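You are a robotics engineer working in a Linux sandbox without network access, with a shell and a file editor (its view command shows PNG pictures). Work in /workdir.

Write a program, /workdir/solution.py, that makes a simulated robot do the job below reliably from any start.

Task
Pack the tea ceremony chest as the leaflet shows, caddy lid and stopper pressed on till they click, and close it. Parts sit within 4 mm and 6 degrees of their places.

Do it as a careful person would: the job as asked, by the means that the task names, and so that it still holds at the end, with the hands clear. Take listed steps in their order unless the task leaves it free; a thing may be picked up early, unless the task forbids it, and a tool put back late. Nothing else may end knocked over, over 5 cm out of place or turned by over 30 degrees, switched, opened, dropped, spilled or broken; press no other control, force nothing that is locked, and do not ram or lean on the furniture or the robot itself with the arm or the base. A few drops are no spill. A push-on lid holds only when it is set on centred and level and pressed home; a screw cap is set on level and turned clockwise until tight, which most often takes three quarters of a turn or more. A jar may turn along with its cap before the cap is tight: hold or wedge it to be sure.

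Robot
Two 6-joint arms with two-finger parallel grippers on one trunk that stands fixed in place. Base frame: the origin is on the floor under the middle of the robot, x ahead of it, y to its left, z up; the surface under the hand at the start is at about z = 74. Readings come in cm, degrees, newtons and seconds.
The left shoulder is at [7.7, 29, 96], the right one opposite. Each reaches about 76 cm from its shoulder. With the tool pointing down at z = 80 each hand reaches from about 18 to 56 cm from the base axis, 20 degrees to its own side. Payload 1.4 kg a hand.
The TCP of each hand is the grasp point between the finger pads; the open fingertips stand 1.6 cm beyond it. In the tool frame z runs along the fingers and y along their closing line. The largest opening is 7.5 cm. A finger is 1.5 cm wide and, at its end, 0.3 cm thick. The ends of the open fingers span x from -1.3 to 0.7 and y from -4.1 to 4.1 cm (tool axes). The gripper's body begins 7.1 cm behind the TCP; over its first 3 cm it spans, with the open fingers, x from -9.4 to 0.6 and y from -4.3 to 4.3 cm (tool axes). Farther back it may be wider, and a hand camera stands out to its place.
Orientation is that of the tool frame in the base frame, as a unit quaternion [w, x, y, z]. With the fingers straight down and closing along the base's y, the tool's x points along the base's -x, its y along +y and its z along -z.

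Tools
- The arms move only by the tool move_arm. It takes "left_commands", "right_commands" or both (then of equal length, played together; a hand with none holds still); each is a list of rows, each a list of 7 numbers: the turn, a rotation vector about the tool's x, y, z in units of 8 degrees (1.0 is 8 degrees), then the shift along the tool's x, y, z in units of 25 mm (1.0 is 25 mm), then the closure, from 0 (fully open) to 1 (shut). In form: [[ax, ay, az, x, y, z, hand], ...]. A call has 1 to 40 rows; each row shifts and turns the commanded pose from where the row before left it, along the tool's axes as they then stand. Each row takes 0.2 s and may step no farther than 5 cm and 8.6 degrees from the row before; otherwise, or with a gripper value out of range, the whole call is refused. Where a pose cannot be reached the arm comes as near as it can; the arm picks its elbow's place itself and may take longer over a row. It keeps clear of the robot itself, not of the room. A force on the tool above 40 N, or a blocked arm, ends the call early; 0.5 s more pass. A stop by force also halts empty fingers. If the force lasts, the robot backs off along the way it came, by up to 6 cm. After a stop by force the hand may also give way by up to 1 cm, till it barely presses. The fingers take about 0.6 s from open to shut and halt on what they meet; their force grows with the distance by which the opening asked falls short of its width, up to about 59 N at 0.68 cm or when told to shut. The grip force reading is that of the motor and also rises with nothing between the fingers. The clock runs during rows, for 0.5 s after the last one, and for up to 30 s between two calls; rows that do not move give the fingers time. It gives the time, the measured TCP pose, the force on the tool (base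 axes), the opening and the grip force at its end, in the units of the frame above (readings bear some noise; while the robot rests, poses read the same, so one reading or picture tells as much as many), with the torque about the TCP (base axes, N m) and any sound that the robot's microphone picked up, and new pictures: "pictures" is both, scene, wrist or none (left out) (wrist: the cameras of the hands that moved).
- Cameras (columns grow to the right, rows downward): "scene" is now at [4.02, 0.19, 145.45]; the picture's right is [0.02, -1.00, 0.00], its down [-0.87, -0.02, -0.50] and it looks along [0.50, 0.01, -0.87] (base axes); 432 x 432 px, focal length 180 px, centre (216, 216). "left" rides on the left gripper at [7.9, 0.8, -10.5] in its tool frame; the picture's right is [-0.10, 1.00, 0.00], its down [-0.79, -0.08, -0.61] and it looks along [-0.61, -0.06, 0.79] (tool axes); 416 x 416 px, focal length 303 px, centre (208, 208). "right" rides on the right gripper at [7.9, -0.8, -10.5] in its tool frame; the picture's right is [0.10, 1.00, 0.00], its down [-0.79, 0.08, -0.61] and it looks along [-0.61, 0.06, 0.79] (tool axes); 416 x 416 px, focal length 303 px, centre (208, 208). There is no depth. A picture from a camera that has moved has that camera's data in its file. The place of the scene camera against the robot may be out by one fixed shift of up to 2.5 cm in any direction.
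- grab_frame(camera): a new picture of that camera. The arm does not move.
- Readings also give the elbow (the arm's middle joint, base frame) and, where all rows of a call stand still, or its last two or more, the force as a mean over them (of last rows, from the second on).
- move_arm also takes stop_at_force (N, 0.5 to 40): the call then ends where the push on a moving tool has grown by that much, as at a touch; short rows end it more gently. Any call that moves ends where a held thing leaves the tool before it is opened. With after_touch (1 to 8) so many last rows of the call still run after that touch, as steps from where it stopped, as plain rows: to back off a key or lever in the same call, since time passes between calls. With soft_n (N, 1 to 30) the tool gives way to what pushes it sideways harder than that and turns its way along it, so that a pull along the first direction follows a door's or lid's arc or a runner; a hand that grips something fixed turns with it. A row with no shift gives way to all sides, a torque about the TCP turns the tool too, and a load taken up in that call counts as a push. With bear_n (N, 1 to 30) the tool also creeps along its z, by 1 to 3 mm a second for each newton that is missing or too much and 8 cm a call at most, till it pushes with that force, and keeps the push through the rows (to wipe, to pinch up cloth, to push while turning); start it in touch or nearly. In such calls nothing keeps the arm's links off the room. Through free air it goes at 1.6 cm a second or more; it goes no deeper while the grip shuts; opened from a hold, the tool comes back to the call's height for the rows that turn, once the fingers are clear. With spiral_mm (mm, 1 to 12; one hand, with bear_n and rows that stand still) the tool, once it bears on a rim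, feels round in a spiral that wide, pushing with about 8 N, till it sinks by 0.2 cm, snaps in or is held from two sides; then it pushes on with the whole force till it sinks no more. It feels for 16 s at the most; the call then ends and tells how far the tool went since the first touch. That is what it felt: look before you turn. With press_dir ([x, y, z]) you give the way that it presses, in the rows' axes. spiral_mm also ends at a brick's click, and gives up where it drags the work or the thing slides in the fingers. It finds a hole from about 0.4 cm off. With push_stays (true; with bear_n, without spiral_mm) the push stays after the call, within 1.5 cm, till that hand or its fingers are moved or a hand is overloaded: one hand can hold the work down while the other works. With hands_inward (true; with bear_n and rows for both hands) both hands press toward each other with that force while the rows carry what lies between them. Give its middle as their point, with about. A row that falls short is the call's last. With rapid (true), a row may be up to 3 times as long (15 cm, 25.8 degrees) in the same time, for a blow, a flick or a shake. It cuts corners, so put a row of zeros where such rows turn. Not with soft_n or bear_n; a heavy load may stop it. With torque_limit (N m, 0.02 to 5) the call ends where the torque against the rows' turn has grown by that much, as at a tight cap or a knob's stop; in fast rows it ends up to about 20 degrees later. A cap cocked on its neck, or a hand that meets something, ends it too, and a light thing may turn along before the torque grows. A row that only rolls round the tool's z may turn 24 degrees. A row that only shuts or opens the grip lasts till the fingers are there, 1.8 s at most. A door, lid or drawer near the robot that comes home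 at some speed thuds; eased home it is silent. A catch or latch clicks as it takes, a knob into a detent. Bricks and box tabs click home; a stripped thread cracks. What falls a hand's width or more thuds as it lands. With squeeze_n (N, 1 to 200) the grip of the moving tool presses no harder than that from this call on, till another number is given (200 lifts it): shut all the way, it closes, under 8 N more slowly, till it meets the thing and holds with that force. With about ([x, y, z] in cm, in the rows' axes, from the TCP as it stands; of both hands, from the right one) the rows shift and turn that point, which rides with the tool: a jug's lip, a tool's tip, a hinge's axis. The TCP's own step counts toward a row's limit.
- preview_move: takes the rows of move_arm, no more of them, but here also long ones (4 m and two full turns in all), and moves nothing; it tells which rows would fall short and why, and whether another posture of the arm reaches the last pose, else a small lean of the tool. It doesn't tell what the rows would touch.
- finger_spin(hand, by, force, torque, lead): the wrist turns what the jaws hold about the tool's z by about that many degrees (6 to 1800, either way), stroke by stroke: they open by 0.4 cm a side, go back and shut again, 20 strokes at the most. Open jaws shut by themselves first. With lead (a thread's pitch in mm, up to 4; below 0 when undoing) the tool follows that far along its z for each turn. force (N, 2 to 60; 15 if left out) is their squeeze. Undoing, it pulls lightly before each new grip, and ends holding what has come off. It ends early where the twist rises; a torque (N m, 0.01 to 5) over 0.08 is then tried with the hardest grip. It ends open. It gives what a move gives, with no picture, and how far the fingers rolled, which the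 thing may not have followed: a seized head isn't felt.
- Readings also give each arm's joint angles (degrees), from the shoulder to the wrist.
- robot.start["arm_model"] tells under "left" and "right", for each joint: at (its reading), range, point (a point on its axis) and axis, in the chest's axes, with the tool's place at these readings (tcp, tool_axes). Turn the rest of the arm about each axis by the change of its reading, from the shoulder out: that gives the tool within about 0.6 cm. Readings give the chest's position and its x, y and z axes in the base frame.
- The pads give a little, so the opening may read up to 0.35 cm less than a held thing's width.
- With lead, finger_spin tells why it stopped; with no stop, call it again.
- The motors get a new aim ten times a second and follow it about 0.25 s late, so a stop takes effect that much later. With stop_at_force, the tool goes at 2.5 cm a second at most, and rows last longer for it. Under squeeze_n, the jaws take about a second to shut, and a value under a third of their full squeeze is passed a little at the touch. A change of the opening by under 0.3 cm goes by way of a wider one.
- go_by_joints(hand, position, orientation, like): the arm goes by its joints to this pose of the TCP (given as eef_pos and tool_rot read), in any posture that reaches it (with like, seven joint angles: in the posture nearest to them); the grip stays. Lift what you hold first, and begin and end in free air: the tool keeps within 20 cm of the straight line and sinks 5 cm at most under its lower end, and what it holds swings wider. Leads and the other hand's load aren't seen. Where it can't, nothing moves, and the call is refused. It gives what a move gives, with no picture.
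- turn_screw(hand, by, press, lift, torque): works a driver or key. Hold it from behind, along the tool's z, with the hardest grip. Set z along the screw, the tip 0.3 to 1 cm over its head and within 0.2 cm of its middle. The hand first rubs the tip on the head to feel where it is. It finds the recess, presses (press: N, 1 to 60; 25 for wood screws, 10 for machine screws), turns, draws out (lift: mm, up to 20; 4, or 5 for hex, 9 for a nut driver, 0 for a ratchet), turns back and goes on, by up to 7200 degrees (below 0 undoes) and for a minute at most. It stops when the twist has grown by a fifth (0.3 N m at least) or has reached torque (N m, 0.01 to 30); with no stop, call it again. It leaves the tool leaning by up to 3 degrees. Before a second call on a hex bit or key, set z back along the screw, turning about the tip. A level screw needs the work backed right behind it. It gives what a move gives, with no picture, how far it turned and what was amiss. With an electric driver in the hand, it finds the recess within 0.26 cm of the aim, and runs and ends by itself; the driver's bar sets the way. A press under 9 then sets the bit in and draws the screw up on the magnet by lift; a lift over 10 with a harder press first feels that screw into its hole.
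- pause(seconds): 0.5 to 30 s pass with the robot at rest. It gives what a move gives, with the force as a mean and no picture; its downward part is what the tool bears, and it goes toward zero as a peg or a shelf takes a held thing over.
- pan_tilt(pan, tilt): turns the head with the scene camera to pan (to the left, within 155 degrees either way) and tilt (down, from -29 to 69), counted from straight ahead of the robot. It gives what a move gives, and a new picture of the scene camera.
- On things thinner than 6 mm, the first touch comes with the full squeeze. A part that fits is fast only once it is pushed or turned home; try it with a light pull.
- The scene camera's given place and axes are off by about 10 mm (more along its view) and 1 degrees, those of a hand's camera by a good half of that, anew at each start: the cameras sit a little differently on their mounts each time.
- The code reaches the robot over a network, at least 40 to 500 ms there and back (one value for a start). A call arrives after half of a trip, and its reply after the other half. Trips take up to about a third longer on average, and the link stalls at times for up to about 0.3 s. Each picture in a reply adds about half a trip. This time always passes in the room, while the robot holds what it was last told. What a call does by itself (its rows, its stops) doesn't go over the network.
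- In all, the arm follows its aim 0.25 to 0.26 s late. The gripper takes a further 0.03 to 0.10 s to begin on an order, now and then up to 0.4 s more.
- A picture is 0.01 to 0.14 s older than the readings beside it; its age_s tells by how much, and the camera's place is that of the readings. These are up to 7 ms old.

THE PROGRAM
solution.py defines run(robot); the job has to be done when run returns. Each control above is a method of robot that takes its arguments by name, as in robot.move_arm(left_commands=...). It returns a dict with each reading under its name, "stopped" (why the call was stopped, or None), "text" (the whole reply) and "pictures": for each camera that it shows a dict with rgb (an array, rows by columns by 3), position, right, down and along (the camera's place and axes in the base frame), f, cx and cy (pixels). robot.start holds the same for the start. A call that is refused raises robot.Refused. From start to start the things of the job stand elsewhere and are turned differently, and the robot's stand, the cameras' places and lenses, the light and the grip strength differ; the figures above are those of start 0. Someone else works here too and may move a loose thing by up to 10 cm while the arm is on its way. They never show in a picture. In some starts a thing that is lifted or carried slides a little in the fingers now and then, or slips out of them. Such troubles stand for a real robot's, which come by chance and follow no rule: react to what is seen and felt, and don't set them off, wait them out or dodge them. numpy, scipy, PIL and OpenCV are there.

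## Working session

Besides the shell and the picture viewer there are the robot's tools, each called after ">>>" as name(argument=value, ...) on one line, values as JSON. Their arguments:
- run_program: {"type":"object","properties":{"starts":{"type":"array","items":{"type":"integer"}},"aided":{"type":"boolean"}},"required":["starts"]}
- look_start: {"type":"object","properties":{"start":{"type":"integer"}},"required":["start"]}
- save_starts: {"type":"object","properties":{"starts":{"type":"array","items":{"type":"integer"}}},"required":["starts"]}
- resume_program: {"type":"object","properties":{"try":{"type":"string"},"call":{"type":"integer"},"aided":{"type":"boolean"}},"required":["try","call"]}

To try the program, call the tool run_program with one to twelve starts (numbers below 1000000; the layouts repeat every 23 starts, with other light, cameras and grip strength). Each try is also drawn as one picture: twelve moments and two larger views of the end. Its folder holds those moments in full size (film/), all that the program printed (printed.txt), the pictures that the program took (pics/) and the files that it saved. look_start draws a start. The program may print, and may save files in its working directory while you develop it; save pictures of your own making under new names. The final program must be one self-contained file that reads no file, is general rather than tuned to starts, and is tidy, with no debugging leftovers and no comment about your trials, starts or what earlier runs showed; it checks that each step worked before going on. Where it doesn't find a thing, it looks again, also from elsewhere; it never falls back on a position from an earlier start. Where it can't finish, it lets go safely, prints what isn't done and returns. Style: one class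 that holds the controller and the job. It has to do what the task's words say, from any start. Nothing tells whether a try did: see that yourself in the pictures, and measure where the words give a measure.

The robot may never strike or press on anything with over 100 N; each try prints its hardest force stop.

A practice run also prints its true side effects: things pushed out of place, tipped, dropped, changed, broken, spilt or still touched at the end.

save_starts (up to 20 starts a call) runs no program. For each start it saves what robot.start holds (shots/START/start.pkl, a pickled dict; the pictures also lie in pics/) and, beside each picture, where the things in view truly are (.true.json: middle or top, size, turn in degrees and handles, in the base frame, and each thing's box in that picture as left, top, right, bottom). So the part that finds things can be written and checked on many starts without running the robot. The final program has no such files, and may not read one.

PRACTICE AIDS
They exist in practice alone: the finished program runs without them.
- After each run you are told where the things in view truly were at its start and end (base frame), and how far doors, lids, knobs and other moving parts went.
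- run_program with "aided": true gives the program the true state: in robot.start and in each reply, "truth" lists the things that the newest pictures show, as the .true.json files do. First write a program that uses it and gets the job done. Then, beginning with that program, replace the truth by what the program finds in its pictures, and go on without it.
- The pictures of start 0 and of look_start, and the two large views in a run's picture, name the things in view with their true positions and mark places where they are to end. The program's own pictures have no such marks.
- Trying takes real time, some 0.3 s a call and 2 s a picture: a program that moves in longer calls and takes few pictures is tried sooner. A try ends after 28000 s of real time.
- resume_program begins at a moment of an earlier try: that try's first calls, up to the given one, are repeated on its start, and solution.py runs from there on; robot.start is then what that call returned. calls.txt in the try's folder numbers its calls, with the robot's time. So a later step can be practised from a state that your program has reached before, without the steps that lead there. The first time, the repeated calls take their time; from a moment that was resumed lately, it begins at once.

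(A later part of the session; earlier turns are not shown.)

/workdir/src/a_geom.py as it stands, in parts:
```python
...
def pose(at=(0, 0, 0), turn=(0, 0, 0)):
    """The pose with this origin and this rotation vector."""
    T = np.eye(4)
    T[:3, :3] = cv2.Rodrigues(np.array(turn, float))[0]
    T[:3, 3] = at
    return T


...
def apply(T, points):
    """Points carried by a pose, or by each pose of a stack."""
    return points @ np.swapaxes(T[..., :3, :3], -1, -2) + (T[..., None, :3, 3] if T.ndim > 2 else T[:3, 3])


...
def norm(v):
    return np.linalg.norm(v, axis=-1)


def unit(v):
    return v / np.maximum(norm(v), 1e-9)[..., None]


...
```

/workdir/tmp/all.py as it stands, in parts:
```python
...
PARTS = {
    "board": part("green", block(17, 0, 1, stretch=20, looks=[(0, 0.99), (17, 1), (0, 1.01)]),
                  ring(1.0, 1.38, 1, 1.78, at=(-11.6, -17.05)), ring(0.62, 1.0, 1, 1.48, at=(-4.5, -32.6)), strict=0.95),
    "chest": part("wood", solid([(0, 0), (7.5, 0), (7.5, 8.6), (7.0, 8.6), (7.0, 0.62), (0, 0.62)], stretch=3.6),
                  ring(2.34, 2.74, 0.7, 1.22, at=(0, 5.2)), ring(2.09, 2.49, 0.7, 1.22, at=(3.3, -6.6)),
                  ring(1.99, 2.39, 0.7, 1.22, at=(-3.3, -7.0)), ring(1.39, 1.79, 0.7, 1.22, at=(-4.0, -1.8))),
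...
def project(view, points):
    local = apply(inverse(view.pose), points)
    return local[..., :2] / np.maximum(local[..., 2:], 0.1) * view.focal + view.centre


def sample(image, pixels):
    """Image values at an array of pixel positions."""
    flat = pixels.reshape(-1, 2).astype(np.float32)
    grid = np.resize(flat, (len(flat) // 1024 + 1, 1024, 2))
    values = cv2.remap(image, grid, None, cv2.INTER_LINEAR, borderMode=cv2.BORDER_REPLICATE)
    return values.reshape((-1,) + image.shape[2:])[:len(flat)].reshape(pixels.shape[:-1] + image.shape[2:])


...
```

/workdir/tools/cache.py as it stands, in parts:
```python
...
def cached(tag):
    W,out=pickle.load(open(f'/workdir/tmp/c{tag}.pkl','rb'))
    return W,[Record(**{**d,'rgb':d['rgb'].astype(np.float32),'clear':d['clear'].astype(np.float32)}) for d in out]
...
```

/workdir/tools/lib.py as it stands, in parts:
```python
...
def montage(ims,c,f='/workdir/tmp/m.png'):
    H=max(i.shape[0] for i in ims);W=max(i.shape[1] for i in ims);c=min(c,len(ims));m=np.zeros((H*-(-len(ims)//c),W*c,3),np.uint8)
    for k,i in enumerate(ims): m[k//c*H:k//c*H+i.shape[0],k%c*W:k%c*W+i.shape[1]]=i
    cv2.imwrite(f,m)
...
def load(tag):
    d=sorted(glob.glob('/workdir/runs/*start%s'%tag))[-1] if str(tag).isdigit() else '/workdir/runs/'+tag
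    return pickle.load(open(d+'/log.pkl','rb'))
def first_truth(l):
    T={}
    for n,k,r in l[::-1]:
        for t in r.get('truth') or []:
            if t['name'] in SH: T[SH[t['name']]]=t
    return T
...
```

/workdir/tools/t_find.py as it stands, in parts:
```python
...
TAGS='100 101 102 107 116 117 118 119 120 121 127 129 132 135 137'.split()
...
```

```bash
cd /workdir && cat src/c_vision.py src/c_where.py
```

```text
# --------------------------------------------------------------------------------- vision

def camera_pose(picture):
    u, _, v = np.linalg.svd(np.array([picture["right"], picture["down"], picture["along"]]).T)
    T = pose(picture["position"])
    T[:3, :3] = u @ v
    return T


def scatter(shift, turn, frame=None):
    """The covariance of a twist that has these spreads in the axes of a frame."""
    root = adjoint(np.eye(4) if frame is None else frame) * np.r_[np.ones(3) * shift, np.ones(3) * turn]
    return root @ root.T


FIT_FLOOR = scatter(0.02, 0.1 * DEG)


def make_view(hand, picture, state):
    rgb = cv2.GaussianBlur(picture["rgb"].astype(np.float32), (0, 0), 0.6)
    return Record(hand=hand, camera=hand + " camera", state=state, rgb=rgb, focal=picture["f"], gains=np.ones(3),
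                  pose=camera_pose(picture),
                  centre=np.array([picture["cx"], picture["cy"]]) - 0.5,
                  frame=np.pad(np.ones(np.array(rgb.shape[:2]) - 6, np.float32), 3))


def mask_robot(view, arms):
    """Mark where in a view the robot does not hide the scene."""
    view.clear = view.frame.copy()
    for hand, (tool, balls) in arms.items():
        bodies = [finger_cuts(view.state.opening[hand], side)[k:k + 2] for side in (1, -1) for k in range(len(FINGER) - 1)]
        for body in [*bodies, RAIL]:
            fill_hull(view.clear, view, apply(tool, body), 0)
        if view.hand != hand:
            for ball in balls:
                fill_hull(view.clear, view, ball[:3] + ball[3] * directions(40), 0)
    view.clear = cv2.erode(view.clear, np.ones((5, 5), np.uint8))


def project(view, points):
    local = apply(inverse(view.pose), points)
    return local[..., :2] / np.maximum(local[..., 2:], 0.1) * view.focal + view.centre


def sample(image, pixels):
    """Image values at an array of pixel positions."""
    flat = pixels.reshape(-1, 2).astype(np.float32)
    grid = np.resize(flat, (len(flat) // 1024 + 1, 1024, 2))
    values = cv2.remap(image, grid, None, cv2.INTER_LINEAR, borderMode=cv2.BORDER_REPLICATE)
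    return values.reshape((-1,) + image.shape[2:])[:len(flat)].reshape(pixels.shape[:-1] + image.shape[2:])


def fill_hull(image, view, points, value):
    points = points.reshape(-1, 3)
    points = points[(points - view.pose[:3, 3]) @ view.pose[:3, 2] > 1]
    if len(points):
        corners = np.clip(project(view, points), -9000, 9000).round().astype(np.int32)
        cv2.fillConvexPoly(image, cv2.convexHull(corners), value)


def hidden(points, eye, blockers):
    """Which of the points any of some parts hides from the eye."""
    result, sight = np.zeros(len(points), bool), unit(points - eye)
    for name, T in blockers.items():
        middle = apply(T, PARTS[name].middle) - eye
        near = ~result & (middle @ middle - (sight @ middle) ** 2 < PARTS[name].radius ** 2)
        if near.any():
            result[near] = hides(name, T, points[near], eye)
    return result


def trace(edges, T, view, blockers, spacing=3.5):
    """The edges of a thing at pose T as a view should show them.

    Gives pixels, outward normals, how far each moves along its normal for a twist of the thing,
    which lie on an outline, and the share of the outline that is in sight.
    """
    eye = view.pose[:3, 3]
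    ray = edges[:, :3] - apply(inverse(T), eye)
    first, second = (edges[:, 6:9] * ray).sum(1) < 0, (edges[:, 9:12] * ray).sum(1) < 0
    sharp = (edges[:, 6:9] * edges[:, 9:12]).sum(1) < 0.6
    keep = (first != second) | (first & second & sharp)
    edges, outline = edges[keep], (first != second)[keep]
    points = apply(T, edges[:, :3])
    pixels = project(view, points)
    run = project(view, points + edges[:, 3:6] @ T[:3, :3].T) - pixels
    keep = edges[:, 12] < norm(run) / spacing
    wanted = max(keep.sum(), 1)
    keep &= (sample(view.clear, pixels) > 0.99) & ((points - eye) @ view.pose[:3, 2] > 2)
    keep[keep] = ~hidden(points[keep], eye, blockers)
    edges, pixels = edges[keep], pixels[keep]
    normal = unit(run[keep])[:, ::-1] * [1, -1]
    to_camera = inverse(view.pose) @ T
    local = apply(to_camera, edges[:, :3])
    slope = np.c_[normal, -(normal * local[:, :2]).sum(1) / local[:, 2]] * (view.focal / local[:, 2:])
    slope = slope @ to_camera[:3, :3]
    outward = np.where((slope * (edges[:, 6:9] + edges[:, 9:12])).sum(1, keepdims=True) < 0, -1, 1)
    return Record(pixels=pixels, normal=normal * outward, outline=outline[keep], share=keep.sum() / wanted,
                  moves=np.c_[slope, np.cross(edges[:, :3], slope)] * outward, strict=edges[:, 13:])


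def edge_peaks(view, lines, reach, colours):
    """Edges across each traced point: their offsets in pixels and their strengths in 0..1."""
    offsets = np.arange(-2 * reach - 4, 2 * reach + 5) / 2
    across = lines.pixels[:, None] + offsets[:, None] * lines.normal[:, None]
    along = (lines.normal[:, ::-1] * [1, -1])[:, None]
    rgb = sum(sample(view.rgb, across + step * along) for step in (-1.3, 0, 1.3)) / 3
    rise = norm(rgb[:, 2:] - rgb[:, :-2]).astype(np.float32)
    around = cv2.dilate(rise, np.ones((1, 11), np.uint8))[:, 3:-3]
    before, here, after = rise[:, 2:-4], rise[:, 3:-3], rise[:, 4:-2]
    sharpness = np.maximum(here - 0.5 * np.minimum(rise[:, :-6], rise[:, 6:]), 0) ** 2
    noise = 3.0 + 0.025 * rgb[:, 4:-4].mean(-1)
    strength = (here > before) * (here >= after) * sharpness / (sharpness + noise ** 2) * here / (around + 1e-6)
    if colours:
        strength *= 1 - lines.strict * (1 - likeness(rgb[:, :-8] * view.gains, colours))
    return offsets[4:-4] + np.clip(0.25 * (before - after) / np.minimum(before - 2 * here + after, -1e-6),
                                   -0.25, 0.25), strength


def best_shift(moves, strength, reach):
    """The most likely way, in units of its uncertainty, to move traced points onto edges."""
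    rng = np.random.default_rng(0)
    _, spread, modes = np.linalg.svd(moves / np.sqrt(len(moves)), full_matrices=False)
    moves, rows = moves @ modes.T, np.arange(len(moves))
    width, best = max(1.0, spread[0] / 3), np.zeros((1, 6))
    tries = 1.2 * rng.normal(size=(1200, 6)) * np.minimum(1, spread / width)
    while True:
        tries = np.vstack([best, tries])
        table = np.minimum(cv2.GaussianBlur(strength.astype(np.float32), (0, 1), 2 * width) * 5 * width, 1)
        column = np.clip(2 * (tries @ moves.T + reach) + 0.5, 0, 4 * reach).astype(int)
        score = table[rows, column].mean(1) * min(40, len(moves) / 1.5) - 0.5 * (tries ** 2).sum(1)
        best = tries[np.argsort(-score)[:30]]
        if width < 0.9:
            return best[0] @ modes
        width *= 0.72
        tries = np.repeat(best, 20, 0) + rng.normal(size=(600, 6)) * np.minimum(0.5, 0.7 * width / (spread + 1e-9))


def fit(name, edges, T, covariance, views, blockers):
    """Fit a thing to the edges in some views, from a pose and its covariance (own axes).

    Gives the pose, the information that the edges hold, and the share of them that was found.
    """
    values, vectors = np.linalg.eigh(covariance)
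    root = vectors * np.sqrt(values.clip(1e-12))
    colours = PARTS[name].colours if name in PARTS else ["grey"]
    z = np.zeros(6)
    for width in (None, 2.0, 1.2, 0.9):
        now = T @ nudge(root @ z)
        others = {**blockers, name: now} if name in PARTS else blockers
        traced = [(view, trace(edges, now, view, others)) for view in views]
        traced = [(view, lines) for view, lines in traced if len(lines.pixels) >= 8]
        if not traced:
            return None
        moves = np.vstack([lines.moves for _, lines in traced])
        scaled = moves @ root
        reach = int(2 * width + 1) if width else int(np.clip(3.5 * norm(scaled).max(), 4, 90))
        offset, strength = map(np.vstack, zip(*(edge_peaks(*pair, reach, colours) for pair in traced)))
        if width is None:
            some = slice(None, None, len(moves) // 350 + 1)
            z = best_shift(scaled[some], strength[some], reach)
            continue
        chosen = np.arange(len(moves)), (strength * np.exp(-0.5 * (offset / width) ** 2)).argmax(1)
        offset, strength, before = offset[chosen], strength[chosen], z
        variance = 0.25 * max(1, len(moves) / (30 * len(traced)))
        for _ in range(4):
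            left = offset - scaled @ (z - before)
            weight = strength ** 2 / (1 + (left / (0.6 * width)) ** 2) / variance
            z = np.linalg.solve(scaled.T * weight @ scaled + np.eye(6),
                                scaled.T * weight @ (offset + scaled @ before))
    found = np.minimum(1, 1.3 * strength) * np.exp(-0.5 * (left / 0.8) ** 2)
    worth = np.where(np.concatenate([lines.outline for _, lines in traced]), 1.0, 0.5)
    return Record(pose=T @ nudge(root @ z), information=moves.T * weight @ moves, surprise=norm(z),
                  pull=moves.T * weight @ (offset + scaled @ before), count=len(moves),
                  share=max(lines.share for _, lines in traced), match=found @ worth / worth.sum())


@lru_cache(64)
def finger_edges(opening):
    cuts = [finger_cuts(opening, side)[:-2] for side in (1, -1)]
    edges = np.vstack([loft_edges(np.concatenate([c[:1].mean(1, keepdims=True) + 0 * c[:1], c])) for c in cuts])
    edges[:, 13] = 0.6
    return edges


# The map of the table on which parts are searched: rows run along x and columns along y.
MAP_CORNER = np.array([16.0, -78.0])
MAP_CELL = 0.3
MAP_SHAPE = (216, 512)


def flatten(view, image, height):
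    """An image of a view, laid out on the map as if all it shows were at one height."""
    x, y, z, origin = inverse(view.pose)[:3].T
    plane = np.c_[MAP_CELL * y, MAP_CELL * x, origin + MAP_CORNER[0] * x + MAP_CORNER[1] * y + height * z]
    lens = np.array([[view.focal, 0, view.centre[0]], [0, view.focal, view.centre[1]], [0, 0, 1]])
    flat = cv2.warpPerspective(image, lens @ plane, MAP_SHAPE[::-1], flags=cv2.INTER_LINEAR | cv2.WARP_INVERSE_MAP)
    rows, columns = np.ogrid[:MAP_SHAPE[0], :MAP_SHAPE[1]]
    flat[plane[2, 0] * columns + plane[2, 1] * rows + plane[2, 2] < 3] = 0
    return flat


def blurred(image, size):
    return cv2.GaussianBlur(image, (0, 0), size / MAP_CELL)


def summits(score, count, apart):
    """The highest cells of a map that lie some way apart."""
    tops = np.argwhere((score == cv2.dilate(score, np.ones((int(2 * apart / MAP_CELL),) * 2))) & (score > 0))
    return [tuple(cell) for cell in sorted(tops, key=lambda cell: -score[tuple(cell)])[:count]]


def rectangle_guesses(name, views, images, height):
    """Poses at which the straight edges of some images, laid out at a height, frame a part."""
    total, seen = 0, 0.7
    for view, image in zip(views, images):
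        flat = np.atleast_3d(flatten(view, image, height))
        clear = cv2.erode(flatten(view, view.clear, height), np.ones((3, 3)))
        dx, dy = np.gradient(flat, axis=(0, 1))
        doubled = ((dx + 1j * dy) ** 2).sum(-1)
        total, seen = total + clear * doubled / (abs(doubled) + 300), seen + clear
    field = total / seen
    scores, yaws = [], np.arange(-90, 90, 3) * DEG
    half = PARTS[name].high[:2] / MAP_CELL
    span = np.arange(-int(norm(half)) - 4, int(norm(half)) + 5)
    for yaw in yaws:
        local = (span[:, None] + 1j * span) * np.exp(-1j * yaw)
        x, y = abs(local.real) - half[0], abs(local.imag) - half[1]
        frame = np.sign(x - y) * np.exp(-0.5 * (np.maximum(x, y) / (0.03 * half[1])) ** 2)
        scores.append(cv2.filter2D((field * np.exp(-2j * yaw)).real.astype(np.float32), -1, frame.astype(np.float32),
                                   borderType=cv2.BORDER_CONSTANT))
    best = np.argmax(scores, 0)
    return [yawed(yaws[best[cell]], np.r_[MAP_CORNER + np.array(cell) * MAP_CELL, height])
            for cell in summits(np.max(scores, 0), 4, 1.0)]


def unexplained(view, known):
    """Where a view shows neither the robot nor a known part."""
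    free = np.ones_like(view.clear)
    for name, T in known.items():
        for body in PARTS[name].solids[name == "board":]:
            fill_hull(free, view, apply(T, body.edges[::3, :3]), 0)
    return view.clear * cv2.erode(free, np.ones((5, 5)))


def colour_spots(name, views, known, wanted):
    """Points that look like a part in all views, each with the heading of its patch's long side."""
    shape, layers = PARTS[name], []
    masks = [unexplained(view, known) for view in views]
    images = [np.dstack([mask * likeness(view.rgb * view.gains, shape.colours), mask])
              for view, mask in zip(views, masks)]
    heights = TABLE + np.array([0.9, 1.9, 3.0, 4.5, 6.0, 8.0, 11.0])
    for height in heights:
        like, seen = np.moveaxis(sum(flatten(view, image, height) for view, image in zip(views, images)), -1, 0)
        near, far = (blurred(like, size) / (blurred(seen, size) + 0.8) for size in (0.4 * shape.high[0], 1.5 * shape.high[0] + 1))
        layers.append((near - far) * wanted * (1 if height < TABLE + 1 + shape.high[2] else 0.6))
    score, spots = np.max(layers, 0), []
    for cell in summits(score, 5, 2.0):
        level = np.argmax([layer[cell] for layer in layers])
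        patches = cv2.connectedComponents((layers[level] > 0.4 * score[cell]).astype(np.uint8))[1]
        patch = np.argwhere(patches == patches[cell]).astype(np.float32)
        middle, sides, angle = cv2.minAreaRect(patch)
        if score[cell] > 0.03:
            spots.append((np.r_[MAP_CORNER + np.array(middle) * MAP_CELL, heights[level]],
                          (angle + 90 * (sides[0] > sides[1])) * DEG, score[cell]))
    return spots


def about_middle(name, middle, turn):
    """The pose of a part that has its middle at a point and is turned like another pose."""
    return placed(turn, middle - turn[:3, :3] @ PARTS[name].middle)


def colour_share(name, T, views, known):
    """How much of a part at a pose has its colours in the views."""
    points = apply(T, 0.8 * (PARTS[name].edges[::17, :3] - PARTS[name].middle) + PARTS[name].middle)
    like, seen = 0, 1e-6
    for view in views:
        pixels = project(view, points)
        clear = (sample(view.clear, pixels) > 0.99) & ~hidden(points, view.pose[:3, 3], known)
        like, seen = like + clear @ likeness(sample(view.rgb, pixels) * view.gains, PARTS[name].colours), seen + clear.sum()
    return like / seen


def best_pose(name, guesses, shift, turn, views, known):
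    """Fit a part from several guesses, and the best of them again."""
    middle, fits = pose(PARTS[name].middle), []
    for keep, narrow in ((4, 1.0), (2, 0.5), (1, 0.25)):
        fits = [fit(name, PARTS[name].edges, T, scatter(shift, turn, middle) * narrow ** 2, views, known) for T in guesses]
        fits = [found for found in fits if found is not None]
        for found in fits:
            found.colour = colour_share(name, found.pose, views, known)
            found.score = found.match * found.count / (found.count + 15) * min(1, 0.5 + 1.5 * found.colour)
        fits = sorted(fits, key=lambda found: -found.score)[:keep]
        guesses = [found.pose for found in fits]
    return fits
```

```bash
cd /workdir && cat src/d_paths.py src/e_class.py src/f_belief.py src/f_seeing.py src/g_motion.py src/y_job.py src/z_dev.py
```

```text
# ---------------------------------------------------------------------------------- paths

WIDE = 7.5

# A joint rests anywhere within BAND of its command, and that band is centred SAG short of it.
BAND = np.array([0.22, 0.75, 0.45, 0.4, 0.35, 0.35]) * DEG

# Hand poses for looking over the table: bearing (inward), radius, height, heading, pitch.
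LOOKOUTS = [(30, 38, 97, 0, 5), (45, 26, 96, 0, 0), (0, 23, 96, 0, 0), (-42, 25, 96, 0, 0),
            (-28, 45, 96, 0, 12), (-4, 46, 96, 0, 13), (20, 47, 96, 0, 15), (36, 49, 96, 0, 19),
            (12, 44, 95, 75, 12), (-25, 44, 95, 85, 10), (-25, 30, 95, 90, 10), (20, 36, 95, -85, 15)]


def from_polar(hand, bearing, radius, height, heading, pitch, roll=0.0):
    """A tool pose given round the shoulder; the heading counts from the bearing."""
    x, y, _ = shoulder(hand)
    return aim((x + radius * np.cos(bearing), y + radius * np.sin(bearing), height), bearing + heading, pitch, roll)


def to_polar(hand, T):
    x, y, _ = T[:3, 3] - shoulder(hand)
    bearing = np.arctan2(y, x)
    return np.array([bearing, np.hypot(x, y), T[2, 3], wrap(yaw_of(T) - bearing),
                     np.arctan2(-T[2, 0], -T[2, 2]), np.arcsin(T[2, 1])])


def lookout(hand, index):
    bearing, radius, height, heading, pitch = LOOKOUTS[index % len(LOOKOUTS)]
    inward = -SIDE[hand] * DEG
    return from_polar(hand, bearing * inward, radius, height, heading * inward, pitch * DEG)


def parked(hand):
    return from_polar(hand, SIDE[hand] * 65 * DEG, 27, 96, 0, 10 * DEG)


def read_state(reply, before):
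    """Motor angles, the side of its play that each joint is on, and the openings."""
    state = Record(q={}, play={}, strains={}, opening={hand: reply[hand + "_grip_width"] for hand in SIDE})
    for hand in SIDE:
        q = np.delete(reply[hand + "_joint angles"], 2) * DEG
        tool, _, twists = forward(hand, q)
        lever = (adjoint(pose(-tool[:3, 3])) @ twists)[:3]
        finer = np.linalg.solve(lever @ lever.T + 60 * np.eye(3), reply[hand + "_eef_pos"] - tool[:3, 3])
        state.q[hand] = q + lever.T @ finer
        state.play[hand] = np.zeros(6) if before is None else np.clip(
            before.play[hand] + (state.q[hand] - before.q[hand]) / (0.2 * DEG), -1, 1)
        state.strains[hand] = strains(hand, state.q[hand], state.play[hand])
    return state


def paced(hand, path, speed=1.0):
    """A joint path cut into rows: gentle at both ends, and up to speed times a full row between."""
    path = np.asarray(path)
    tools = [forward(hand, q)[0] for q in path]
    steps = np.array([twist_of(inverse(a) @ b) for a, b in zip(tools, tools[1:])])
    turns = np.maximum(norm(steps[:, 3:]), 0.8 * abs(np.diff(path, axis=0)).max(1))
    gone = np.r_[0, np.cumsum(np.maximum(norm(steps[:, :3]) / 4.5, turns / (7.8 * DEG)) + 1e-6)]
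    fine = np.linspace(0, gone[-1], 200)
    rate = np.minimum(speed, np.sqrt(0.003 + np.minimum(0.6 * fine, 0.3 * (gone[-1] - fine))))
    clock = np.cumsum(gone[-1] / len(fine) / rate)
    marks = np.interp(np.linspace(0, clock[-1], int(clock[-1]) + 2)[1:], clock, fine)
    return list(np.array([np.interp(marks, gone, joint) for joint in path.T]).T)


def rows_between(hand, path, opening):
    """Rows for move_arm that lead the commanded pose along a joint path."""
    tools, rows = [forward(hand, q)[0] for q in path], []
    for here, goal in zip(tools, tools[1:]):
        whole = twist_of(inverse(here) @ goal)
        for left in range(int(max(norm(whole[:3]) / 4.95, norm(whole[3:]) / (8.5 * DEG))) + 1, 0, -1):
            step = twist_of(inverse(here) @ goal) / left
            rows.append(np.r_[step[3:] / (8 * DEG), step[:3] / 2.5, np.clip(1 - opening / WIDE, 0, 1)].tolist())
            here = here @ nudge(step)
    return rows


def cheapest_step(effect, error, doubt):
    """The joint steps that mend most of an error, given that each joint that moves lands a little off.

    The columns of effect tell what each joint does; doubt holds its scatter going down and going up.
    """
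    best, least = np.zeros(6), error @ error
    for choice in range(1, 64):
        moving = (choice >> np.arange(6)) % 2
        columns = effect * moving
        step = np.linalg.solve(columns.T @ columns + 100 * np.eye(6), columns.T @ error)
        cost = ((columns @ step - error) ** 2).sum() + ((columns * np.where(step < 0, *doubt)) ** 2).sum()
        if cost < least:
            best, least = step, cost
    return best


# How little is known at first about each kind of strain, joint by joint, and how much is left over.
STRAIN_DOUBT = np.array([[0.6, 0.7, 0.7, 2.0, 1.7, 2.4], [0.1, 0, 0, 0.15, 0.12, 0.12],
                         [0, 0.05, 0.08, 0.5, 0.5, 0.5], [0, 0, 0, 0.15, 0.15, 0.15]]) * DEG
STRAIN_USUAL = np.outer([0, -0.13, -0.02, -0.13, 0], np.ones(6)) * DEG
DRIFT = 0.12 * DEG


class Packer:
    """Drives both arms, keeps track of the parts and does the job."""

    def __init__(self, robot):
        self.robot = robot
        self.state = read_state(robot.start, None)
        self.covariance = np.zeros((0, 0))
        self.arms = {hand: Record(command=self.state.q[hand], leads=np.outer([-1, 1], BAND), opening=WIDE,
                                  doubt=np.full((2, 6), 0.2 * DEG), lost=True, errors=STRAIN_USUAL.copy(),
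                                  slot=self.new_slot(np.r_[STRAIN_DOUBT.ravel(), np.full(6, DRIFT)]))
                     for hand in SIDE}
        self.nodes, self.gains = {}, {}
        for hand in SIDE:
            self.put(hand + " base", pose(shoulder(hand), (0, -0.7 * DEG, 0)) @ pose(-shoulder(hand)))
            self.loosen(hand + " base", (1.2, 0.5, 0.4), (0.3 * DEG, 0.5 * DEG, 0), pose(shoulder(hand)))
            mount = inverse(forward(hand, self.state.q[hand])[0]) @ camera_pose(robot.start["pictures"][hand])
            self.put(hand + " camera", self.at(hand) @ mount, hand)
            self.loosen(hand + " camera", (0.35, 0.35, 0.7), 0.35 * DEG)

    # ---------------------------------------------------------------------------- belief
    # One Kalman filter holds the errors of both arms and the poses of all cameras and parts.
    # Each pose is kept relative to what carries it: a hand, another part, or the room (None).

    def new_slot(self, sigmas):
        first = len(self.covariance)
        self.covariance = np.pad(self.covariance, (0, len(sigmas)))
        self.covariance[first:, first:] = np.diag(sigmas ** 2)
        return slice(first, first + len(sigmas))

    def note(self, reply):
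        self.advance(read_state(reply, self.state))
        return reply

    def advance(self, state):
        """Pass on to other readings; the farther an arm went, the less of its drift is known."""
        before, self.state = self.state, state
        for hand, arm in self.arms.items():
            keep = np.exp(-abs(self.state.q[hand] - before.q[hand]).max() / (30 * DEG))
            drift = np.arange(arm.slot.stop - 6, arm.slot.stop)
            arm.errors[-1] *= keep
            self.covariance[drift] *= keep
            self.covariance[:, drift] *= keep
            self.covariance[drift, drift] += (1 - keep ** 2) * DRIFT ** 2

    def locate(self, name):
        """A pose in the base frame, and its twist for each of the filter's unknowns."""
        slope = np.zeros((6, len(self.covariance)))
        if name is None:
            return np.eye(4), slope
        if name in SIDE:
            causes = np.vstack([self.state.strains[name], np.ones(6)])
            T, _, twists = forward(name, self.state.q[name] + (causes * self.arms[name].errors).sum(0))
            base, slope = self.locate(name + " base")
            slope[:, self.arms[name].slot] = adjoint(base) @ np.hstack([twists * cause for cause in causes])
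            return base @ T, slope
        node = self.nodes[name]
        T, slope = self.locate(node.parent)
        slope[:, node.slot] = adjoint(T @ node.local)
        return T @ node.local, slope

    def at(self, name):
        return self.locate(name)[0]

    def motor_joints(self, hand, T):
        """The motor angles that truly bring the tool to a pose."""
        q, errors = joints_for(hand, inverse(self.at(hand + " base")) @ T), self.arms[hand].errors
        return q - (strains(hand, q, self.state.play[hand]) * errors[:-1]).sum(0) - errors[-1]

    def body(self, hand, q=None):
        """Balls that cover an arm at its present motor angles, or at others."""
        balls = arm_balls(hand, (self.state.q[hand] if q is None else q) + self.arms[hand].errors[0])
        return np.c_[apply(self.at(hand + " base"), balls[:, :3]), balls[:, 3]]

    def relation(self, name, reference):
        """How each unknown moves a thing, in its own axes, against another."""
        T, slope = self.locate(name)
        return adjoint(inverse(T)) @ (slope - self.locate(reference)[1])

    def put(self, name, T, parent=None):
        """Take a thing to be exactly at a pose, carried by parent."""
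        slot = self.nodes[name].slot if name in self.nodes else self.new_slot(np.zeros(6))
        self.nodes[name] = Record(parent=parent, local=inverse(self.at(parent)) @ T, slot=slot)
        self.covariance[slot] = self.covariance[:, slot] = 0

    def attach(self, name, parent):
        """Hand a thing over to another carrier, keeping all that is known of its pose."""
        node, change = self.nodes[name], np.eye(len(self.covariance))
        change[node.slot] = self.relation(name, parent)
        self.covariance = change @ self.covariance @ change.T
        node.parent, node.local = parent, inverse(self.at(parent)) @ self.at(name)

    def loosen(self, name, shift, turn, frame=None):
        """Allow that a thing has moved by about so much, in the axes of a frame or in its own."""
        slot = self.nodes[name].slot
        self.covariance[slot, slot] += scatter(shift, turn, None if frame is None else inverse(self.at(name)) @ frame)

    def update(self, slope, information, pull, trust=0.9):
        """Take in a fit.  It may be a mismatch, so it never removes all of the doubt."""
        across = self.covariance @ slope.T
        gain = across @ inverse(np.eye(6) + information @ (slope @ across + FIT_FLOOR))
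        step = gain @ pull
        self.covariance -= trust * gain @ information @ across.T
        self.covariance = (self.covariance + self.covariance.T) / 2
        for arm in self.arms.values():
            arm.errors += step[arm.slot].reshape(-1, 6)
        for node in self.nodes.values():
            node.local = node.local @ nudge(step[node.slot])

    def parts(self, *without):
        return {name: self.at(name) for name in PARTS if name in self.nodes and name not in without}

    # ---------------------------------------------------------------------------- seeing

    def views_of(self, reply):
        return [self.aligned(make_view(hand, reply["pictures"][hand], self.state))
                for hand in SIDE if hand in (reply.get("pictures") or {})]

    def aligned(self, view):
        """A view with its pose, colours and mask of the robot as they are now believed to have been."""
        self.advance(view.state)
        view.pose, view.gains = self.at(view.camera), self.gains.get(view.hand, view.gains)
        mask_robot(view, {hand: (self.at(hand), self.body(hand)) for hand in SIDE})
        return view

    def calibrate(self, view):
        """Find how a hand's camera sits from the outline of the fingers."""
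        whole = Record(**{**vars(self.aligned(view)), "clear": view.frame})
        slope, tool = self.relation(view.hand, view.camera), self.at(view.hand)
        guesses = [np.r_[depth * (inverse(tool) @ view.pose)[:3, 2], 0, 0, 0] for depth in (-1.4, -0.7, 0, 0.7, 1.4)]
        fits = [fit(view.hand, finger_edges(view.state.opening[view.hand]), tool @ nudge(guess),
                    slope @ self.covariance @ slope.T + FIT_FLOOR, [whole], {}) for guess in guesses]
        guess, found = max(zip(guesses, fits), key=lambda pair: pair[1].match)
        self.update(slope, found.information, found.pull + found.information @ guess, 0.98)

    def track(self, name, view):
        """Refine a part's pose in a view.  True: it is there; False: it is not; None: out of sight."""
        slope, view.pose = self.relation(name, view.camera), self.at(view.camera)
        found = fit(name, PARTS[name].edges, self.at(name), slope @ self.covariance @ slope.T + FIT_FLOOR,
                    [view], self.parts())
        self.last = found
        if found is None or found.count < 14 or (found.share < 0.25 and found.count < 60):
            return None
        if found.match < (0.2 if name == "board" else 0.42) or found.surprise > 6:
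            return False
        self.update(slope, found.information, found.pull)
        view.pose = self.at(view.camera)
        return True

    def review(self, views, names):
        """Go through earlier views again and fit these parts in each."""
        now = self.state
        for view in views:
            self.aligned(view)
            for name in names:
                self.track(name, view)
        self.advance(now)

    def find_board(self, reply):
        view = make_view("scene", reply["pictures"]["scene"], self.state)
        mask_robot(view, {hand: (self.at(hand), self.body(hand)) for hand in SIDE})
        view.gains = white_balance([view])
        guesses = rectangle_guesses("board", [view], [100 * likeness(view.rgb * view.gains, ["green"])], TABLE + 1)
        if guesses and colour_share("board", shifted(guesses[0], -UP), [view], {}) > 0.2:
            self.put("board", shifted(guesses[0], -UP))
            self.loosen("board", (1.5, 1.5, 0), (0, 0, 2 * DEG))

    def support(self, point):
        """The height of the table or the board under a point."""
        return TABLE + (abs(apply(inverse(self.at("board")), point)[..., :2]) < PARTS["board"].high[:2]).all(-1)

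    def find(self, name, views, near=None):
        """Search some views for a part, anywhere or near a point, and take up its pose."""
        shape, known, fits = PARTS[name], self.parts(name), []

        def best_views(point):
            ball = point + 0.7 * shape.high[0] * directions(20) * (1, 1, 0.3)
            worth = [((sample(view.clear, project(view, ball)) > 0.99) & ~hidden(ball, view.pose[:3, 3], known)).mean()
                     / norm(point - view.pose[:3, 3]) for view in views]
            return [views[k] for k in np.argsort(worth)[::-1][:4] if worth[k] > 0.4 * max(worth)]

        if name in RIMS:
            for T in rectangle_guesses(name, views, [view.rgb for view in views], TABLE + 0.7 + RIMS[name]):
                if all(norm((T - known[box])[:2, 3]) > 12 for box in RIMS if box in known):
                    fits += best_pose(name, [shifted(T, -UP * RIMS[name])], 0.6, 2 * DEG, best_views(T[:3, 3]), known)
        else:
            cells = MAP_CORNER + MAP_CELL * np.moveaxis(np.indices(MAP_SHAPE), 0, -1)
            on_table = (abs(cells - self.at("board")[:2, 3] - (5, 0)) < (28, 62)).all(-1)
            wanted = on_table & (near is None or norm(cells - near[:2]) < 15)
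            for point, yaw, sc in colour_spots(name, views, known, wanted):
                some = best_views(point)
                standing = np.r_[point[:2], self.support(point)]
                new = best_pose(name, [yawed(yaw, standing)], (0.7, 0.7, 0.2), (DEG, DEG, 3 * DEG), some, known)
                if not new or new[0].score < 0.62:
                    turns = ([swung(np.eye(4), UP, axis + 1e-6) for axis in directions(36)] if shape.round
                             else [yawed(yaw) @ pose(turn=(0, roll * DEG, 0)) for roll in (-25, 0, 25)])
                    middle = np.r_[point[:2], max(standing[2] + min(shape.high[0], shape.middle[2]), point[2] - 1.5)]
                    new += best_pose(name, [about_middle(name, middle, turn) for turn in turns], 0.8,
                                     14 * DEG if shape.round else (4 * DEG, 10 * DEG, 3 * DEG), some, known)
                for f in new: f.sc = sc
                fits += new
                if fits and max(found.score for found in fits) > 0.55:
                    break
        self.fits = fits
        found = max(fits, key=lambda found: found.score, default=None)
        if found is None or found.score < 0.35:
            return False
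        self.put(name, found.pose, "board")
        self.loosen(name, 0.2, 2 * DEG if shape.round else 0.5 * DEG, found.pose @ pose(shape.middle))
        return True

    # ---------------------------------------------------------------------------- motion

    def anchor(self, hand, q):
        """Give an arm a known command again by an absolute move through free air."""
        T = forward(hand, q)[0]
        turn = twist_of(T)[3:]
        quaternion = np.r_[np.cos(norm(turn) / 2), unit(turn) * np.sin(norm(turn) / 2)]
        self.note(self.robot.go_by_joints(hand=hand, position=T[:3, 3].tolist(), orientation=quaternion.tolist(),
                                          like=np.insert(q / DEG, 2, 0).tolist()))
        arm = self.arms[hand]
        arm.command, arm.lost = q, False

    def send(self, commands, **options):
        """Play a list of joint commands for each of the given hands."""
        rows = {hand: rows_between(hand, [self.arms[hand].command, *path], self.arms[hand].opening)
                for hand, path in commands.items()}
        length = max(map(len, rows.values()))
        for own in rows.values():
            own += [[0.0] * 6 + own[-1][6:]] * (length - len(own))
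        for first in range(0, length, 40):
            reply = self.note(self.robot.move_arm(**{hand + "_commands": own[first:first + 40]
                                                     for hand, own in rows.items()}, **options))
            short = bool(reply["stopped"]) or any("out of reach" in key for key in reply)
            if short:
                break
        for hand, path in commands.items():
            arm = self.arms[hand]
            arm.command = self.state.q[hand] if short else path[-1]
            arm.lost |= short
        return reply, not short

    def follow(self, paths, free=True, rest=0, **options):
        """Move through lists of motor angles, commanding each joint ahead by its friction."""
        commands, ways, before = {}, {}, self.state.q
        for hand, path in paths.items():
            (down, up), way = self.arms[hand].leads, np.zeros(6)
            commands[hand] = []
            for q, step in zip(path, np.diff([before[hand], *path], axis=0)):
                way = np.where(abs(step) > 0.02 * DEG, np.sign(step), way * (step * way > 0))
                commands[hand].append(q + (up + down) / 2 + way * (up - down) / 2)
            commands[hand] += commands[hand][-1:] * rest
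            ways[hand] = way
        reply, done = self.send(commands, **options)
        for hand in paths if free and done else ():
            self.learn_friction(hand, ways[hand], self.state.q[hand] - before[hand])
        return reply

    def learn_friction(self, hand, way, gone):
        """Note how far behind its command each joint came to rest."""
        arm = self.arms[hand]
        driven = np.array([way < 0, way > 0])
        miss = driven * (arm.command - self.state.q[hand] - arm.leads)
        if abs(gone).max() > 4 * DEG:
            arm.leads += 0.3 * (np.outer([-1, 1], BAND) - arm.leads) + 0.25 * np.clip(miss, -0.4 * DEG, 0.4 * DEG)
            arm.doubt[:] = 0.2 * DEG
        else:
            arm.leads += miss
            arm.doubt[driven] = 0.07 * DEG

    def settle(self, hand, goal, point=(0, 0, 0), across=0.03, upright=0.1, angle=0.5 * DEG, tries=7, **options):
        """Creep up on a tool pose till a point of the tool is that close to where it belongs."""
        wanted = forward(hand, self.motor_joints(hand, goal))[0]
        scale = 1 / np.array([across, across, upright, angle, angle, angle])
        for count in range(tries):
            q = self.state.q[hand]
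            tool, _, twists = forward(hand, q)
            here = apply(tool, np.array(point))
            error = np.r_[apply(wanted, np.array(point)) - here, twist_of(wanted @ inverse(tool))[3:]] * scale
            step = cheapest_step(scale[:, None] * (adjoint(pose(-here)) @ twists), error, self.arms[hand].doubt)
            if norm(error) < 1.5 or not step.any():
                break
            self.follow({hand: [q + 0.7 * step, q + step]}, rest=1, **options)
        return error / scale, count

    def survey(self):
        for hand, first in (("right", 0), ("left", 3)):
            self.anchor(hand, self.state.q[hand])
        for step in range(len(LOOKOUTS)):
            paths = {hand: paced(hand, np.linspace(self.state.q[hand], joints_for(hand, lookout(hand, step + first)), 12))
                     for hand, first in (("right", 0), ("left", 3))}
            for arm in self.arms.values():
                arm.opening = 3.0 if step == 0 else WIDE
            self.follow(paths, pictures="wrist")
        self.follow({hand: paced(hand, np.linspace(self.state.q[hand], joints_for(hand, parked(hand)), 12)) for hand in SIDE})
        self.robot.pan_tilt(pan=0, tilt=60)


def run(robot):
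    Packer(robot).survey()


import pickle as _pk, time as _time, traceback as _tb
np.set_printoptions(precision=2, suppress=True, linewidth=170)
class _Rec:
    def __init__(s, robot):
        s._r = robot; s.start = robot.start; s.Refused = robot.Refused; s.log = [('start', {}, robot.start)]
    def __getattr__(s, n):
        def f(**k):
            r = getattr(s._r, n)(**k); s.log.append((n, k, r)); return r
        return f
_run = run
def run(robot):
    r = _Rec(robot); t = _time.time()
    try: _run(r)
    except Exception: print(_tb.format_exc()[-900:])
    finally:
        _pk.dump(r.log, open('log.pkl', 'wb')); print('calls', len(r.log), 'real %.0f cpu %.0f' % (_time.time() - t, _time.process_time()))
```

```bash
cd /workdir && cat tools/lib.py tools/t_find.py tools/cache.py tools/layouts.py tools/build.sh tools/edgestat.py tools/closeups.py; ls runs | head -50; ls tmp
```

```text
import sys,glob,pickle,time,os
sys.path.insert(0,'/workdir/tools')
os.environ['OMP_NUM_THREADS']='1';os.environ['OPENBLAS_NUM_THREADS']='1'
_s=''.join(open(f).read() for f in sorted(glob.glob('/workdir/src/[a-y]_*.py')));open('/workdir/tmp/all.py','w').write(_s);exec(compile(_s,'/workdir/tmp/all.py','exec'));cv2.setNumThreads(1)
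np.set_printoptions(precision=2,suppress=True,linewidth=170)
A=np.array
def overlay(view,traces,s=2,crop=None):
    im=cv2.resize(view.rgb.clip(0,255).astype(np.uint8),None,fx=s,fy=s,interpolation=cv2.INTER_CUBIC)[:,:,::-1].copy()
    for t in traces:
        for u,o in zip(t.pixels,t.outline):
            x,y=np.round((u+.5)*s-.5).astype(int);im[y:y+1+(s>1.5),x:x+1+(s>1.5)]=(255,0,255) if o else (255,255,0)
    return im
def montage(ims,c,f='/workdir/tmp/m.png'):
    H=max(i.shape[0] for i in ims);W=max(i.shape[1] for i in ims);c=min(c,len(ims));m=np.zeros((H*-(-len(ims)//c),W*c,3),np.uint8)
    for k,i in enumerate(ims): m[k//c*H:k//c*H+i.shape[0],k%c*W:k%c*W+i.shape[1]]=i
    cv2.imwrite(f,m)
def qpose(r,h):
    from scipy.spatial.transform import Rotation as Rot
    w,x,y,z=r[h+'_tool_rot'];return pose(r[h+'_eef_pos'],Rot.from_quat([x,y,z,w]).as_rotvec())
def rawview(pic,T):
    cl=np.pad(np.ones(np.array(pic['rgb'].shape[:2])-6,np.float32),3)
    return Record(rgb=cv2.GaussianBlur(pic['rgb'].astype(np.float32),(0,0),.6),pose=T,focal=pic['f'],centre=A([pic['cx'],pic['cy']])-.5,clear=cl,gains=np.ones(3))

SH={'tea chest':'chest','matcha bowl':'bowl','purple pad':'pad','red caddy':'caddy','black tube':'tube','bamboo whisk':'whisk','blue sweets jar':'jar','pink holder':'holder','linen roll':'linen','upper tier':'tier','scoop case':'case','folded hand fan':'fan','chest lid':'lid','caddy lid':'cap','straw stopper':'stopper','green work board':'board'}
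def load(tag):
    d=sorted(glob.glob('/workdir/runs/*start%s'%tag))[-1] if str(tag).isdigit() else '/workdir/runs/'+tag
    return pickle.load(open(d+'/log.pkl','rb'))
def first_truth(l):
    T={}
    for n,k,r in l[::-1]:
        for t in r.get('truth') or []:
            if t['name'] in SH: T[SH[t['name']]]=t
    return T
def tpose(n,t):
    z=t['foot_top_z'][0];return yawed((t['yaw']+90)*DEG*(not PARTS[n].round),[*t['centre'][:2],z])
from lib import *
TAGS='100 101 102 107 116 117 118 119 120 121 127 129 132 135 137'.split()
def gauge(P,tr):
    N=[n for n in ('board',*RIMS) if n in P.nodes];a,b=[A([tr[n]['centre'][:2] for n in N]),A([P.at(n)[:2,3] for n in N])];za,zb=(a-a.mean(0))@[1,1j],(b-b.mean(0))@[1,1j]
    return yawed(np.angle(za@zb.conj()),[*a.mean(0),0])@pose([*-b.mean(0),0])
def survey(tag,small=True):
    l=load(tag);P=Packer(Record(start=l[0][2]));V=[];t0=time.time()
    for i,(c,k,r) in enumerate(l):
        if i: P.note(r)
        vs=P.views_of(r)
        for v in vs: v.i=i
        V+=vs
        if c=='pan_tilt': P.find_board(r);break
    tr=first_truth(l[:i+1]);out=[tag]
    def err(n):
        T=P.at(n) if n=='board' else G@P.at(n);t=tr.get(n)
        if not t: return n+'?'
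        e=apply(T,PARTS[n].middle)-t['centre'];dt=tilt_of(T)/DEG-t['tilt'];dy=0 if PARTS[n].round else (yaw_of(T)/DEG-t['yaw'])%180-90
        return e,dt,dy
    out.append('b0 %s %.1f'%(err('board')[0][:2].round(1),err('board')[2]))
    for h in SIDE: P.gains[h]=white_balance([v for v in V if v.hand==h])
    now=P.state
    for v in V[:4]: P.calibrate(v)
    C=P.covariance.copy()
    for k in (1,.1): P.covariance=C*k;P.review(V,['board'])
    out.append('b1 %s %.1f'%(err('board')[0][:2].round(1),err('board')[2]))
    for n in list(PARTS)[1:]:
        if n not in RIMS and not small: break
        ok=P.find(n,V)
        if ok:
            f=max(P.fits,key=lambda f:f.score)
            if n in RIMS: P.covariance[:len(C),:len(C)]=C*.1;P.covariance[:len(C),len(C):]=0;P.covariance[len(C):,:len(C)]=0;P.review(V,list(P.parts())[::-1]);G=gauge(P,tr)
            elif n not in RIMS: pass
            e=err(n)
            if isinstance(e,str) or norm(e[0])>.6 or abs(e[1])>6 or abs(e[2])>3: out.append('\n    BAD %s %s dt%.0f dy%.0f m%.2f c%.2f s%.2f'%(n,e[0],e[1],e[2],f.match,f.colour,f.score))
            else: out.append('%s%.0f'%(n[:3],100*f.score))
        else: out.append('\n    MISS %s %s'%(n,['%.2f/%.2f'%(f.match,f.colour) for f in P.fits][:4]))
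    out.append('%.0fs'%(time.time()-t0))
    return P,V,' '.join(sorted(out,key=lambda s:s[0]=='\n'))
def one(tag): return survey(tag,'big' not in os.environ)[2]
if __name__=='__main__':
    from multiprocessing import Pool
    for o in Pool(2).imap(one,sys.argv[1:] or TAGS): print(o,flush=True)
from t_find import *
def one(tag):
    P,V,_=survey(tag,False);l=load(tag);tr=first_truth(l[:18] if int(tag)>110 else l);G=inverse(gauge(P,tr))
    for n,t in tr.items():
        if t['tilt']==0 and n!='board':
            T=G@tpose(n,t)
            if n in RIMS: T=yawed(yaw_of(P.at(n)),[*P.at(n)[:2,3],T[2,3]])
            P.put(n,T,'board');P.loosen(n,(.15,.15,0),(0,0,.5*DEG))
    for k in range(2): P.review(V,list(P.parts()))
    out=[dict(rgb=v.rgb.astype(np.float16),clear=v.clear>.5,pose=v.pose,focal=v.focal,centre=v.centre,camera=v.camera,i=v.i,gains=v.gains) for v in V]
    pickle.dump((P.parts(),out),open(f'/workdir/tmp/c{tag}.pkl','wb'))
    return tag,[np.vstack([P.arms[h].errors[:4]/DEG,twist_of(pose(-shoulder(h))@P.at(h+' base')@pose(shoulder(h)))*[1,1,1,57,57,57]]) for h in SIDE]
def cached(tag):
    W,out=pickle.load(open(f'/workdir/tmp/c{tag}.pkl','rb'))
    return W,[Record(**{**d,'rgb':d['rgb'].astype(np.float32),'clear':d['clear'].astype(np.float32)}) for d in out]
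if __name__=='__main__':
    from multiprocessing import Pool
    R=Pool(2).map(one,TAGS);E=A([e for t,ee in R for e in ee]);print(np.c_[E.mean(0),E.std(0)])
import json,pickle,glob,numpy as np,os
def truth(s):
    T={}
    for k in (s%23,s%23+23):
      for c in ['scene','left','right']:
        f=f'/workdir/shots/{k}/pics/000_{c}.true.json'
        if os.path.exists(f):
          for t in json.load(open(f))['things']: T[t['name']]=t
    return T
SH={'tea chest':'chest','matcha bowl':'bowl','purple pad':'pad','red caddy':'caddy','black tube':'tube','bamboo whisk':'whisk','blue sweets jar':'jar','pink holder':'holder','linen roll':'linen','upper tier':'tier','scoop case':'case','folded hand fan':'fan','chest lid':'lid','caddy lid':'cap','straw stopper':'stopper'}
if __name__=='__main__':
  for s in range(23):
    T=truth(s);o=f'{s:2d} '
    for n,k in SH.items():
        if n not in T: o+=k+':?  ';continue
        c=T[n]['centre'];dl=np.hypot(c[0]-6,c[1]-30);dr=np.hypot(c[0]-6,c[1]+30)
        if k=='chest': o+=f'chest{c[0]:.0f},{c[1]:.0f} L{dl:.0f} R{dr:.0f} '
        else: o+=f"{k}:{min(dl,dr):.0f}"+(f"/T{T[n]['tilt']}" if T[n]['tilt'] else '')+' '
    print(o)
#!/bin/sh
# build.sh [final]
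cd /workdir
if [ "$1" = final ]; then cat src/[a-y]_*.py > solution.py; else cat src/[a-y]_*.py $@ src/z_dev.py > solution.py; fi
python -m py_compile solution.py && wc -l solution.py
from cache import *
import inspect
src=_s if '_s' in dir() else open('/workdir/tmp/all.py').read()
t=src[src.index('def trace('):src.index('def edge_peaks')].replace('strict=edges[:, 13:]','strict=edges[:, 13:],edges=edges');exec(t)
names=sys.argv[1].split(',') if len(sys.argv)>1 else list(PARTS);S={}
for tag in TAGS[2:]:
    W,V=cached(tag)
    for n in names:
        if n not in W: continue
        for v in V:
            for si,b in enumerate(PARTS[n].solids):
                L=trace(b.edges,W[n],v,W)
                if len(L.pixels)<4: continue
                off,st=edge_peaks(v,L,3,PARTS[n].colours);k=np.arange(len(off)),(st*np.exp(-.5*(off/1.5)**2)).argmax(1);off,st=off[k],st[k]
                p=L.edges[:,:3]-b.at
                if b.stretch is None: r=norm(p[:,:2])/.9979;d=unit(p*[1,1,0]);kind=0*r
                else:
                    end=abs(p[:,1])-b.stretch>abs(p[:,0]);r=np.maximum(abs(p[:,1])-b.stretch,abs(p[:,0]));d=np.sign(p)*np.c_[~end,end,0*r];kind=end*1.
                along=abs(L.edges[:,5])>1e-6
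                for i in range(len(r)):
                    key=(n,si,('|',round(p[i,2]/1.5)*1.5) if along[i] else ('E' if kind[i] else 'o',round(r[i]+.004,1),round(p[i,2],1),'out' if L.outline[i] else 'in'))
                    S.setdefault(key,[]).append((off[i],st[i],L.moves[i,:3]@d[i],L.moves[i,2]))
last=None
for key in sorted(S,key=lambda k:(k[0],k[1],k[2][0],k[2][-2] if k[2][0]!='|' else k[2][1])):
    a=A(S[key])
    if len(a)<250: continue
    w=a[:,1]**2;x=np.zeros(2)
    for it in range(6): ww=w/(1+((a[:,0]-a[:,2:]@x)/.7)**2);x=np.linalg.solve(a[:,2:].T*ww@a[:,2:]+np.eye(2)*ww.sum()*1.,a[:,2:].T*ww@a[:,0])
    f=(np.minimum(1,1.3*a[:,1])*np.exp(-.5*((a[:,0]-a[:,2:]@x)/.8)**2)).mean()
    if key[:2]!=last: print('\n'+key[0],key[1],end=': ');last=key[:2]
    print(' '.join(map(str,key[2])),'f%.0f[%+.0f,%+.0f]'%(100*f,*(100*x)),end='; ')
from cache import *
names=sys.argv[1].split(',');B={n:[] for n in names}
for tag in TAGS:
    W,V=cached(tag)
    for n in names:
        if n not in W: continue
        c=[]
        for v in V:
            t=trace(PARTS[n].edges,W[n],v,W,2.5)
            if t.share>.4 and len(t.pixels)>30:
                m=apply(W[n],PARTS[n].middle);d=norm(m-v.pose[:3,3]);u=project(v,m);r=PARTS[n].radius*v.focal/d*.95
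                if min(u)>r and max(u)<416-r:
                    s=130/r;im=cv2.warpAffine(v.rgb,A([[s,0,130-s*u[0]],[0,s,130-s*u[1]]]),(260,260),flags=cv2.INTER_CUBIC).clip(0,255).astype(np.uint8)[:,:,::-1].copy()
                    for p,o in zip((t.pixels-u)*s+130,t.outline): x,y=p.round().astype(int);im[y:y+2,x:x+2]=(255,0,255) if o else (255,255,0)
                    c.append((d/t.share**.5,im[::-1,::-1]))
        if c: B[n].append(min(c,key=lambda x:x[0]))
montage([im for n in names for d,im in sorted(B[n],key=lambda x:x[0])[:6]],6)
002_start1
004_start0
005_start0
006_start2
007_start4
007_start7
008_start7
009_start2
010_start2
011_start100
012_start101
013_start2
014_start102
014_start104
014_start107
015_start117
015_start118
015_start121
015_start127
015_start129
015_start132
015_start135
015_start137
016_start116
016_start119
016_start120
all.py
c100.pkl
c101.pkl
c102.pkl
c107.pkl
c116.pkl
c117.pkl
c118.pkl
c119.pkl
c120.pkl
c121.pkl
c127.pkl
c129.pkl
c132.pkl
c135.pkl
c137.pkl
cal1.pkl
cal2.pkl
col.pkl
fing.pkl
m.png
m2.png
m3.png
```

View /workdir/start0/pics/000_scene.png

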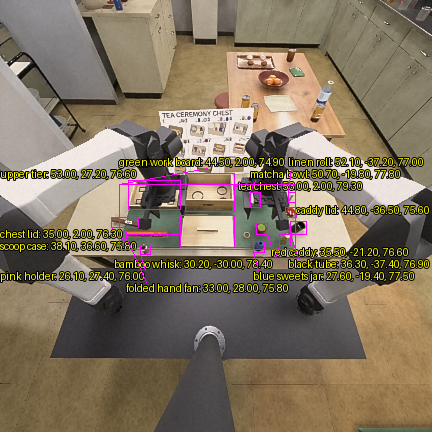

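```bash
cd /workdir && cat > tools/faces.py <<'E'
from cache import *
ims=[]
for tag in TAGS:
    W,V=cached(tag);tr=first_truth(load(tag))
    for n in ('fan','case'):
        if n not in W: ims.append(np.zeros((10,10,3),np.uint8));continue
        x,y=np.meshgrid(np.linspace(1.3,-1.3,52),np.linspace(9,-9,360),indexing='ij');P=apply(W[n],np.stack([x,y,0*x+1.58],-1))
        acc,wt=0,1e-9
        for v in V:
            u=project(v,P);ray=v.pose[:3,3]-P;w=(sample(v.clear,u)>.99)*(unit(ray)[...,2]*25/norm(ray))**6*((P-v.pose[:3,3])@v.pose[:3,2]>2)
            acc=acc+sample(v.rgb,u)*v.gains*w[...,None];wt=wt+w
        im=(acc/wt[...,None]).clip(0,255).astype(np.uint8)[:,:,::-1].copy();cv2.putText(im,tag,(60,10),0,.4,(255,255,255));ims.append(im)
montage(ims,4)
E
python tools/faces.py
cat > tools/crops.py <<'E'
from cache import *
ims=[]
for a in sys.argv[1:]:
    tag,n=a.split(':');W,V=cached(tag);tr=first_truth(load(tag));m=A(tr[n]['centre'])+np.r_[W['chest'][:2,3]-tr['chest']['centre'][:2],0];c=[]
    for v in V:
        d=norm(m-v.pose[:3,3]);u=project(v,m);r=PARTS[n].radius*v.focal/d*1.2
        if sample(v.clear,u[None])[0]>.9 and (m-v.pose[:3,3])@v.pose[:3,2]>3:
            s=100/r;c.append((d,cv2.warpAffine(255*(v.rgb/255)**.6,A([[s,0,100-s*u[0]],[0,s,100-s*u[1]]]),(200,200),flags=cv2.INTER_CUBIC).clip(0,255).astype(np.uint8)[::-1,::-1,::-1]))
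    c=[im for d,im in sorted(c,key=lambda x:x[0])[:6]];ims+=c+[np.zeros((9,9,3),np.uint8)]*(6-len(c))
montage(ims,6,'/workdir/tmp/m2.png')
E
python tools/crops.py 100:tube 127:tube 129:tube 118:tube 117:fan
```

```text
(no output)
```

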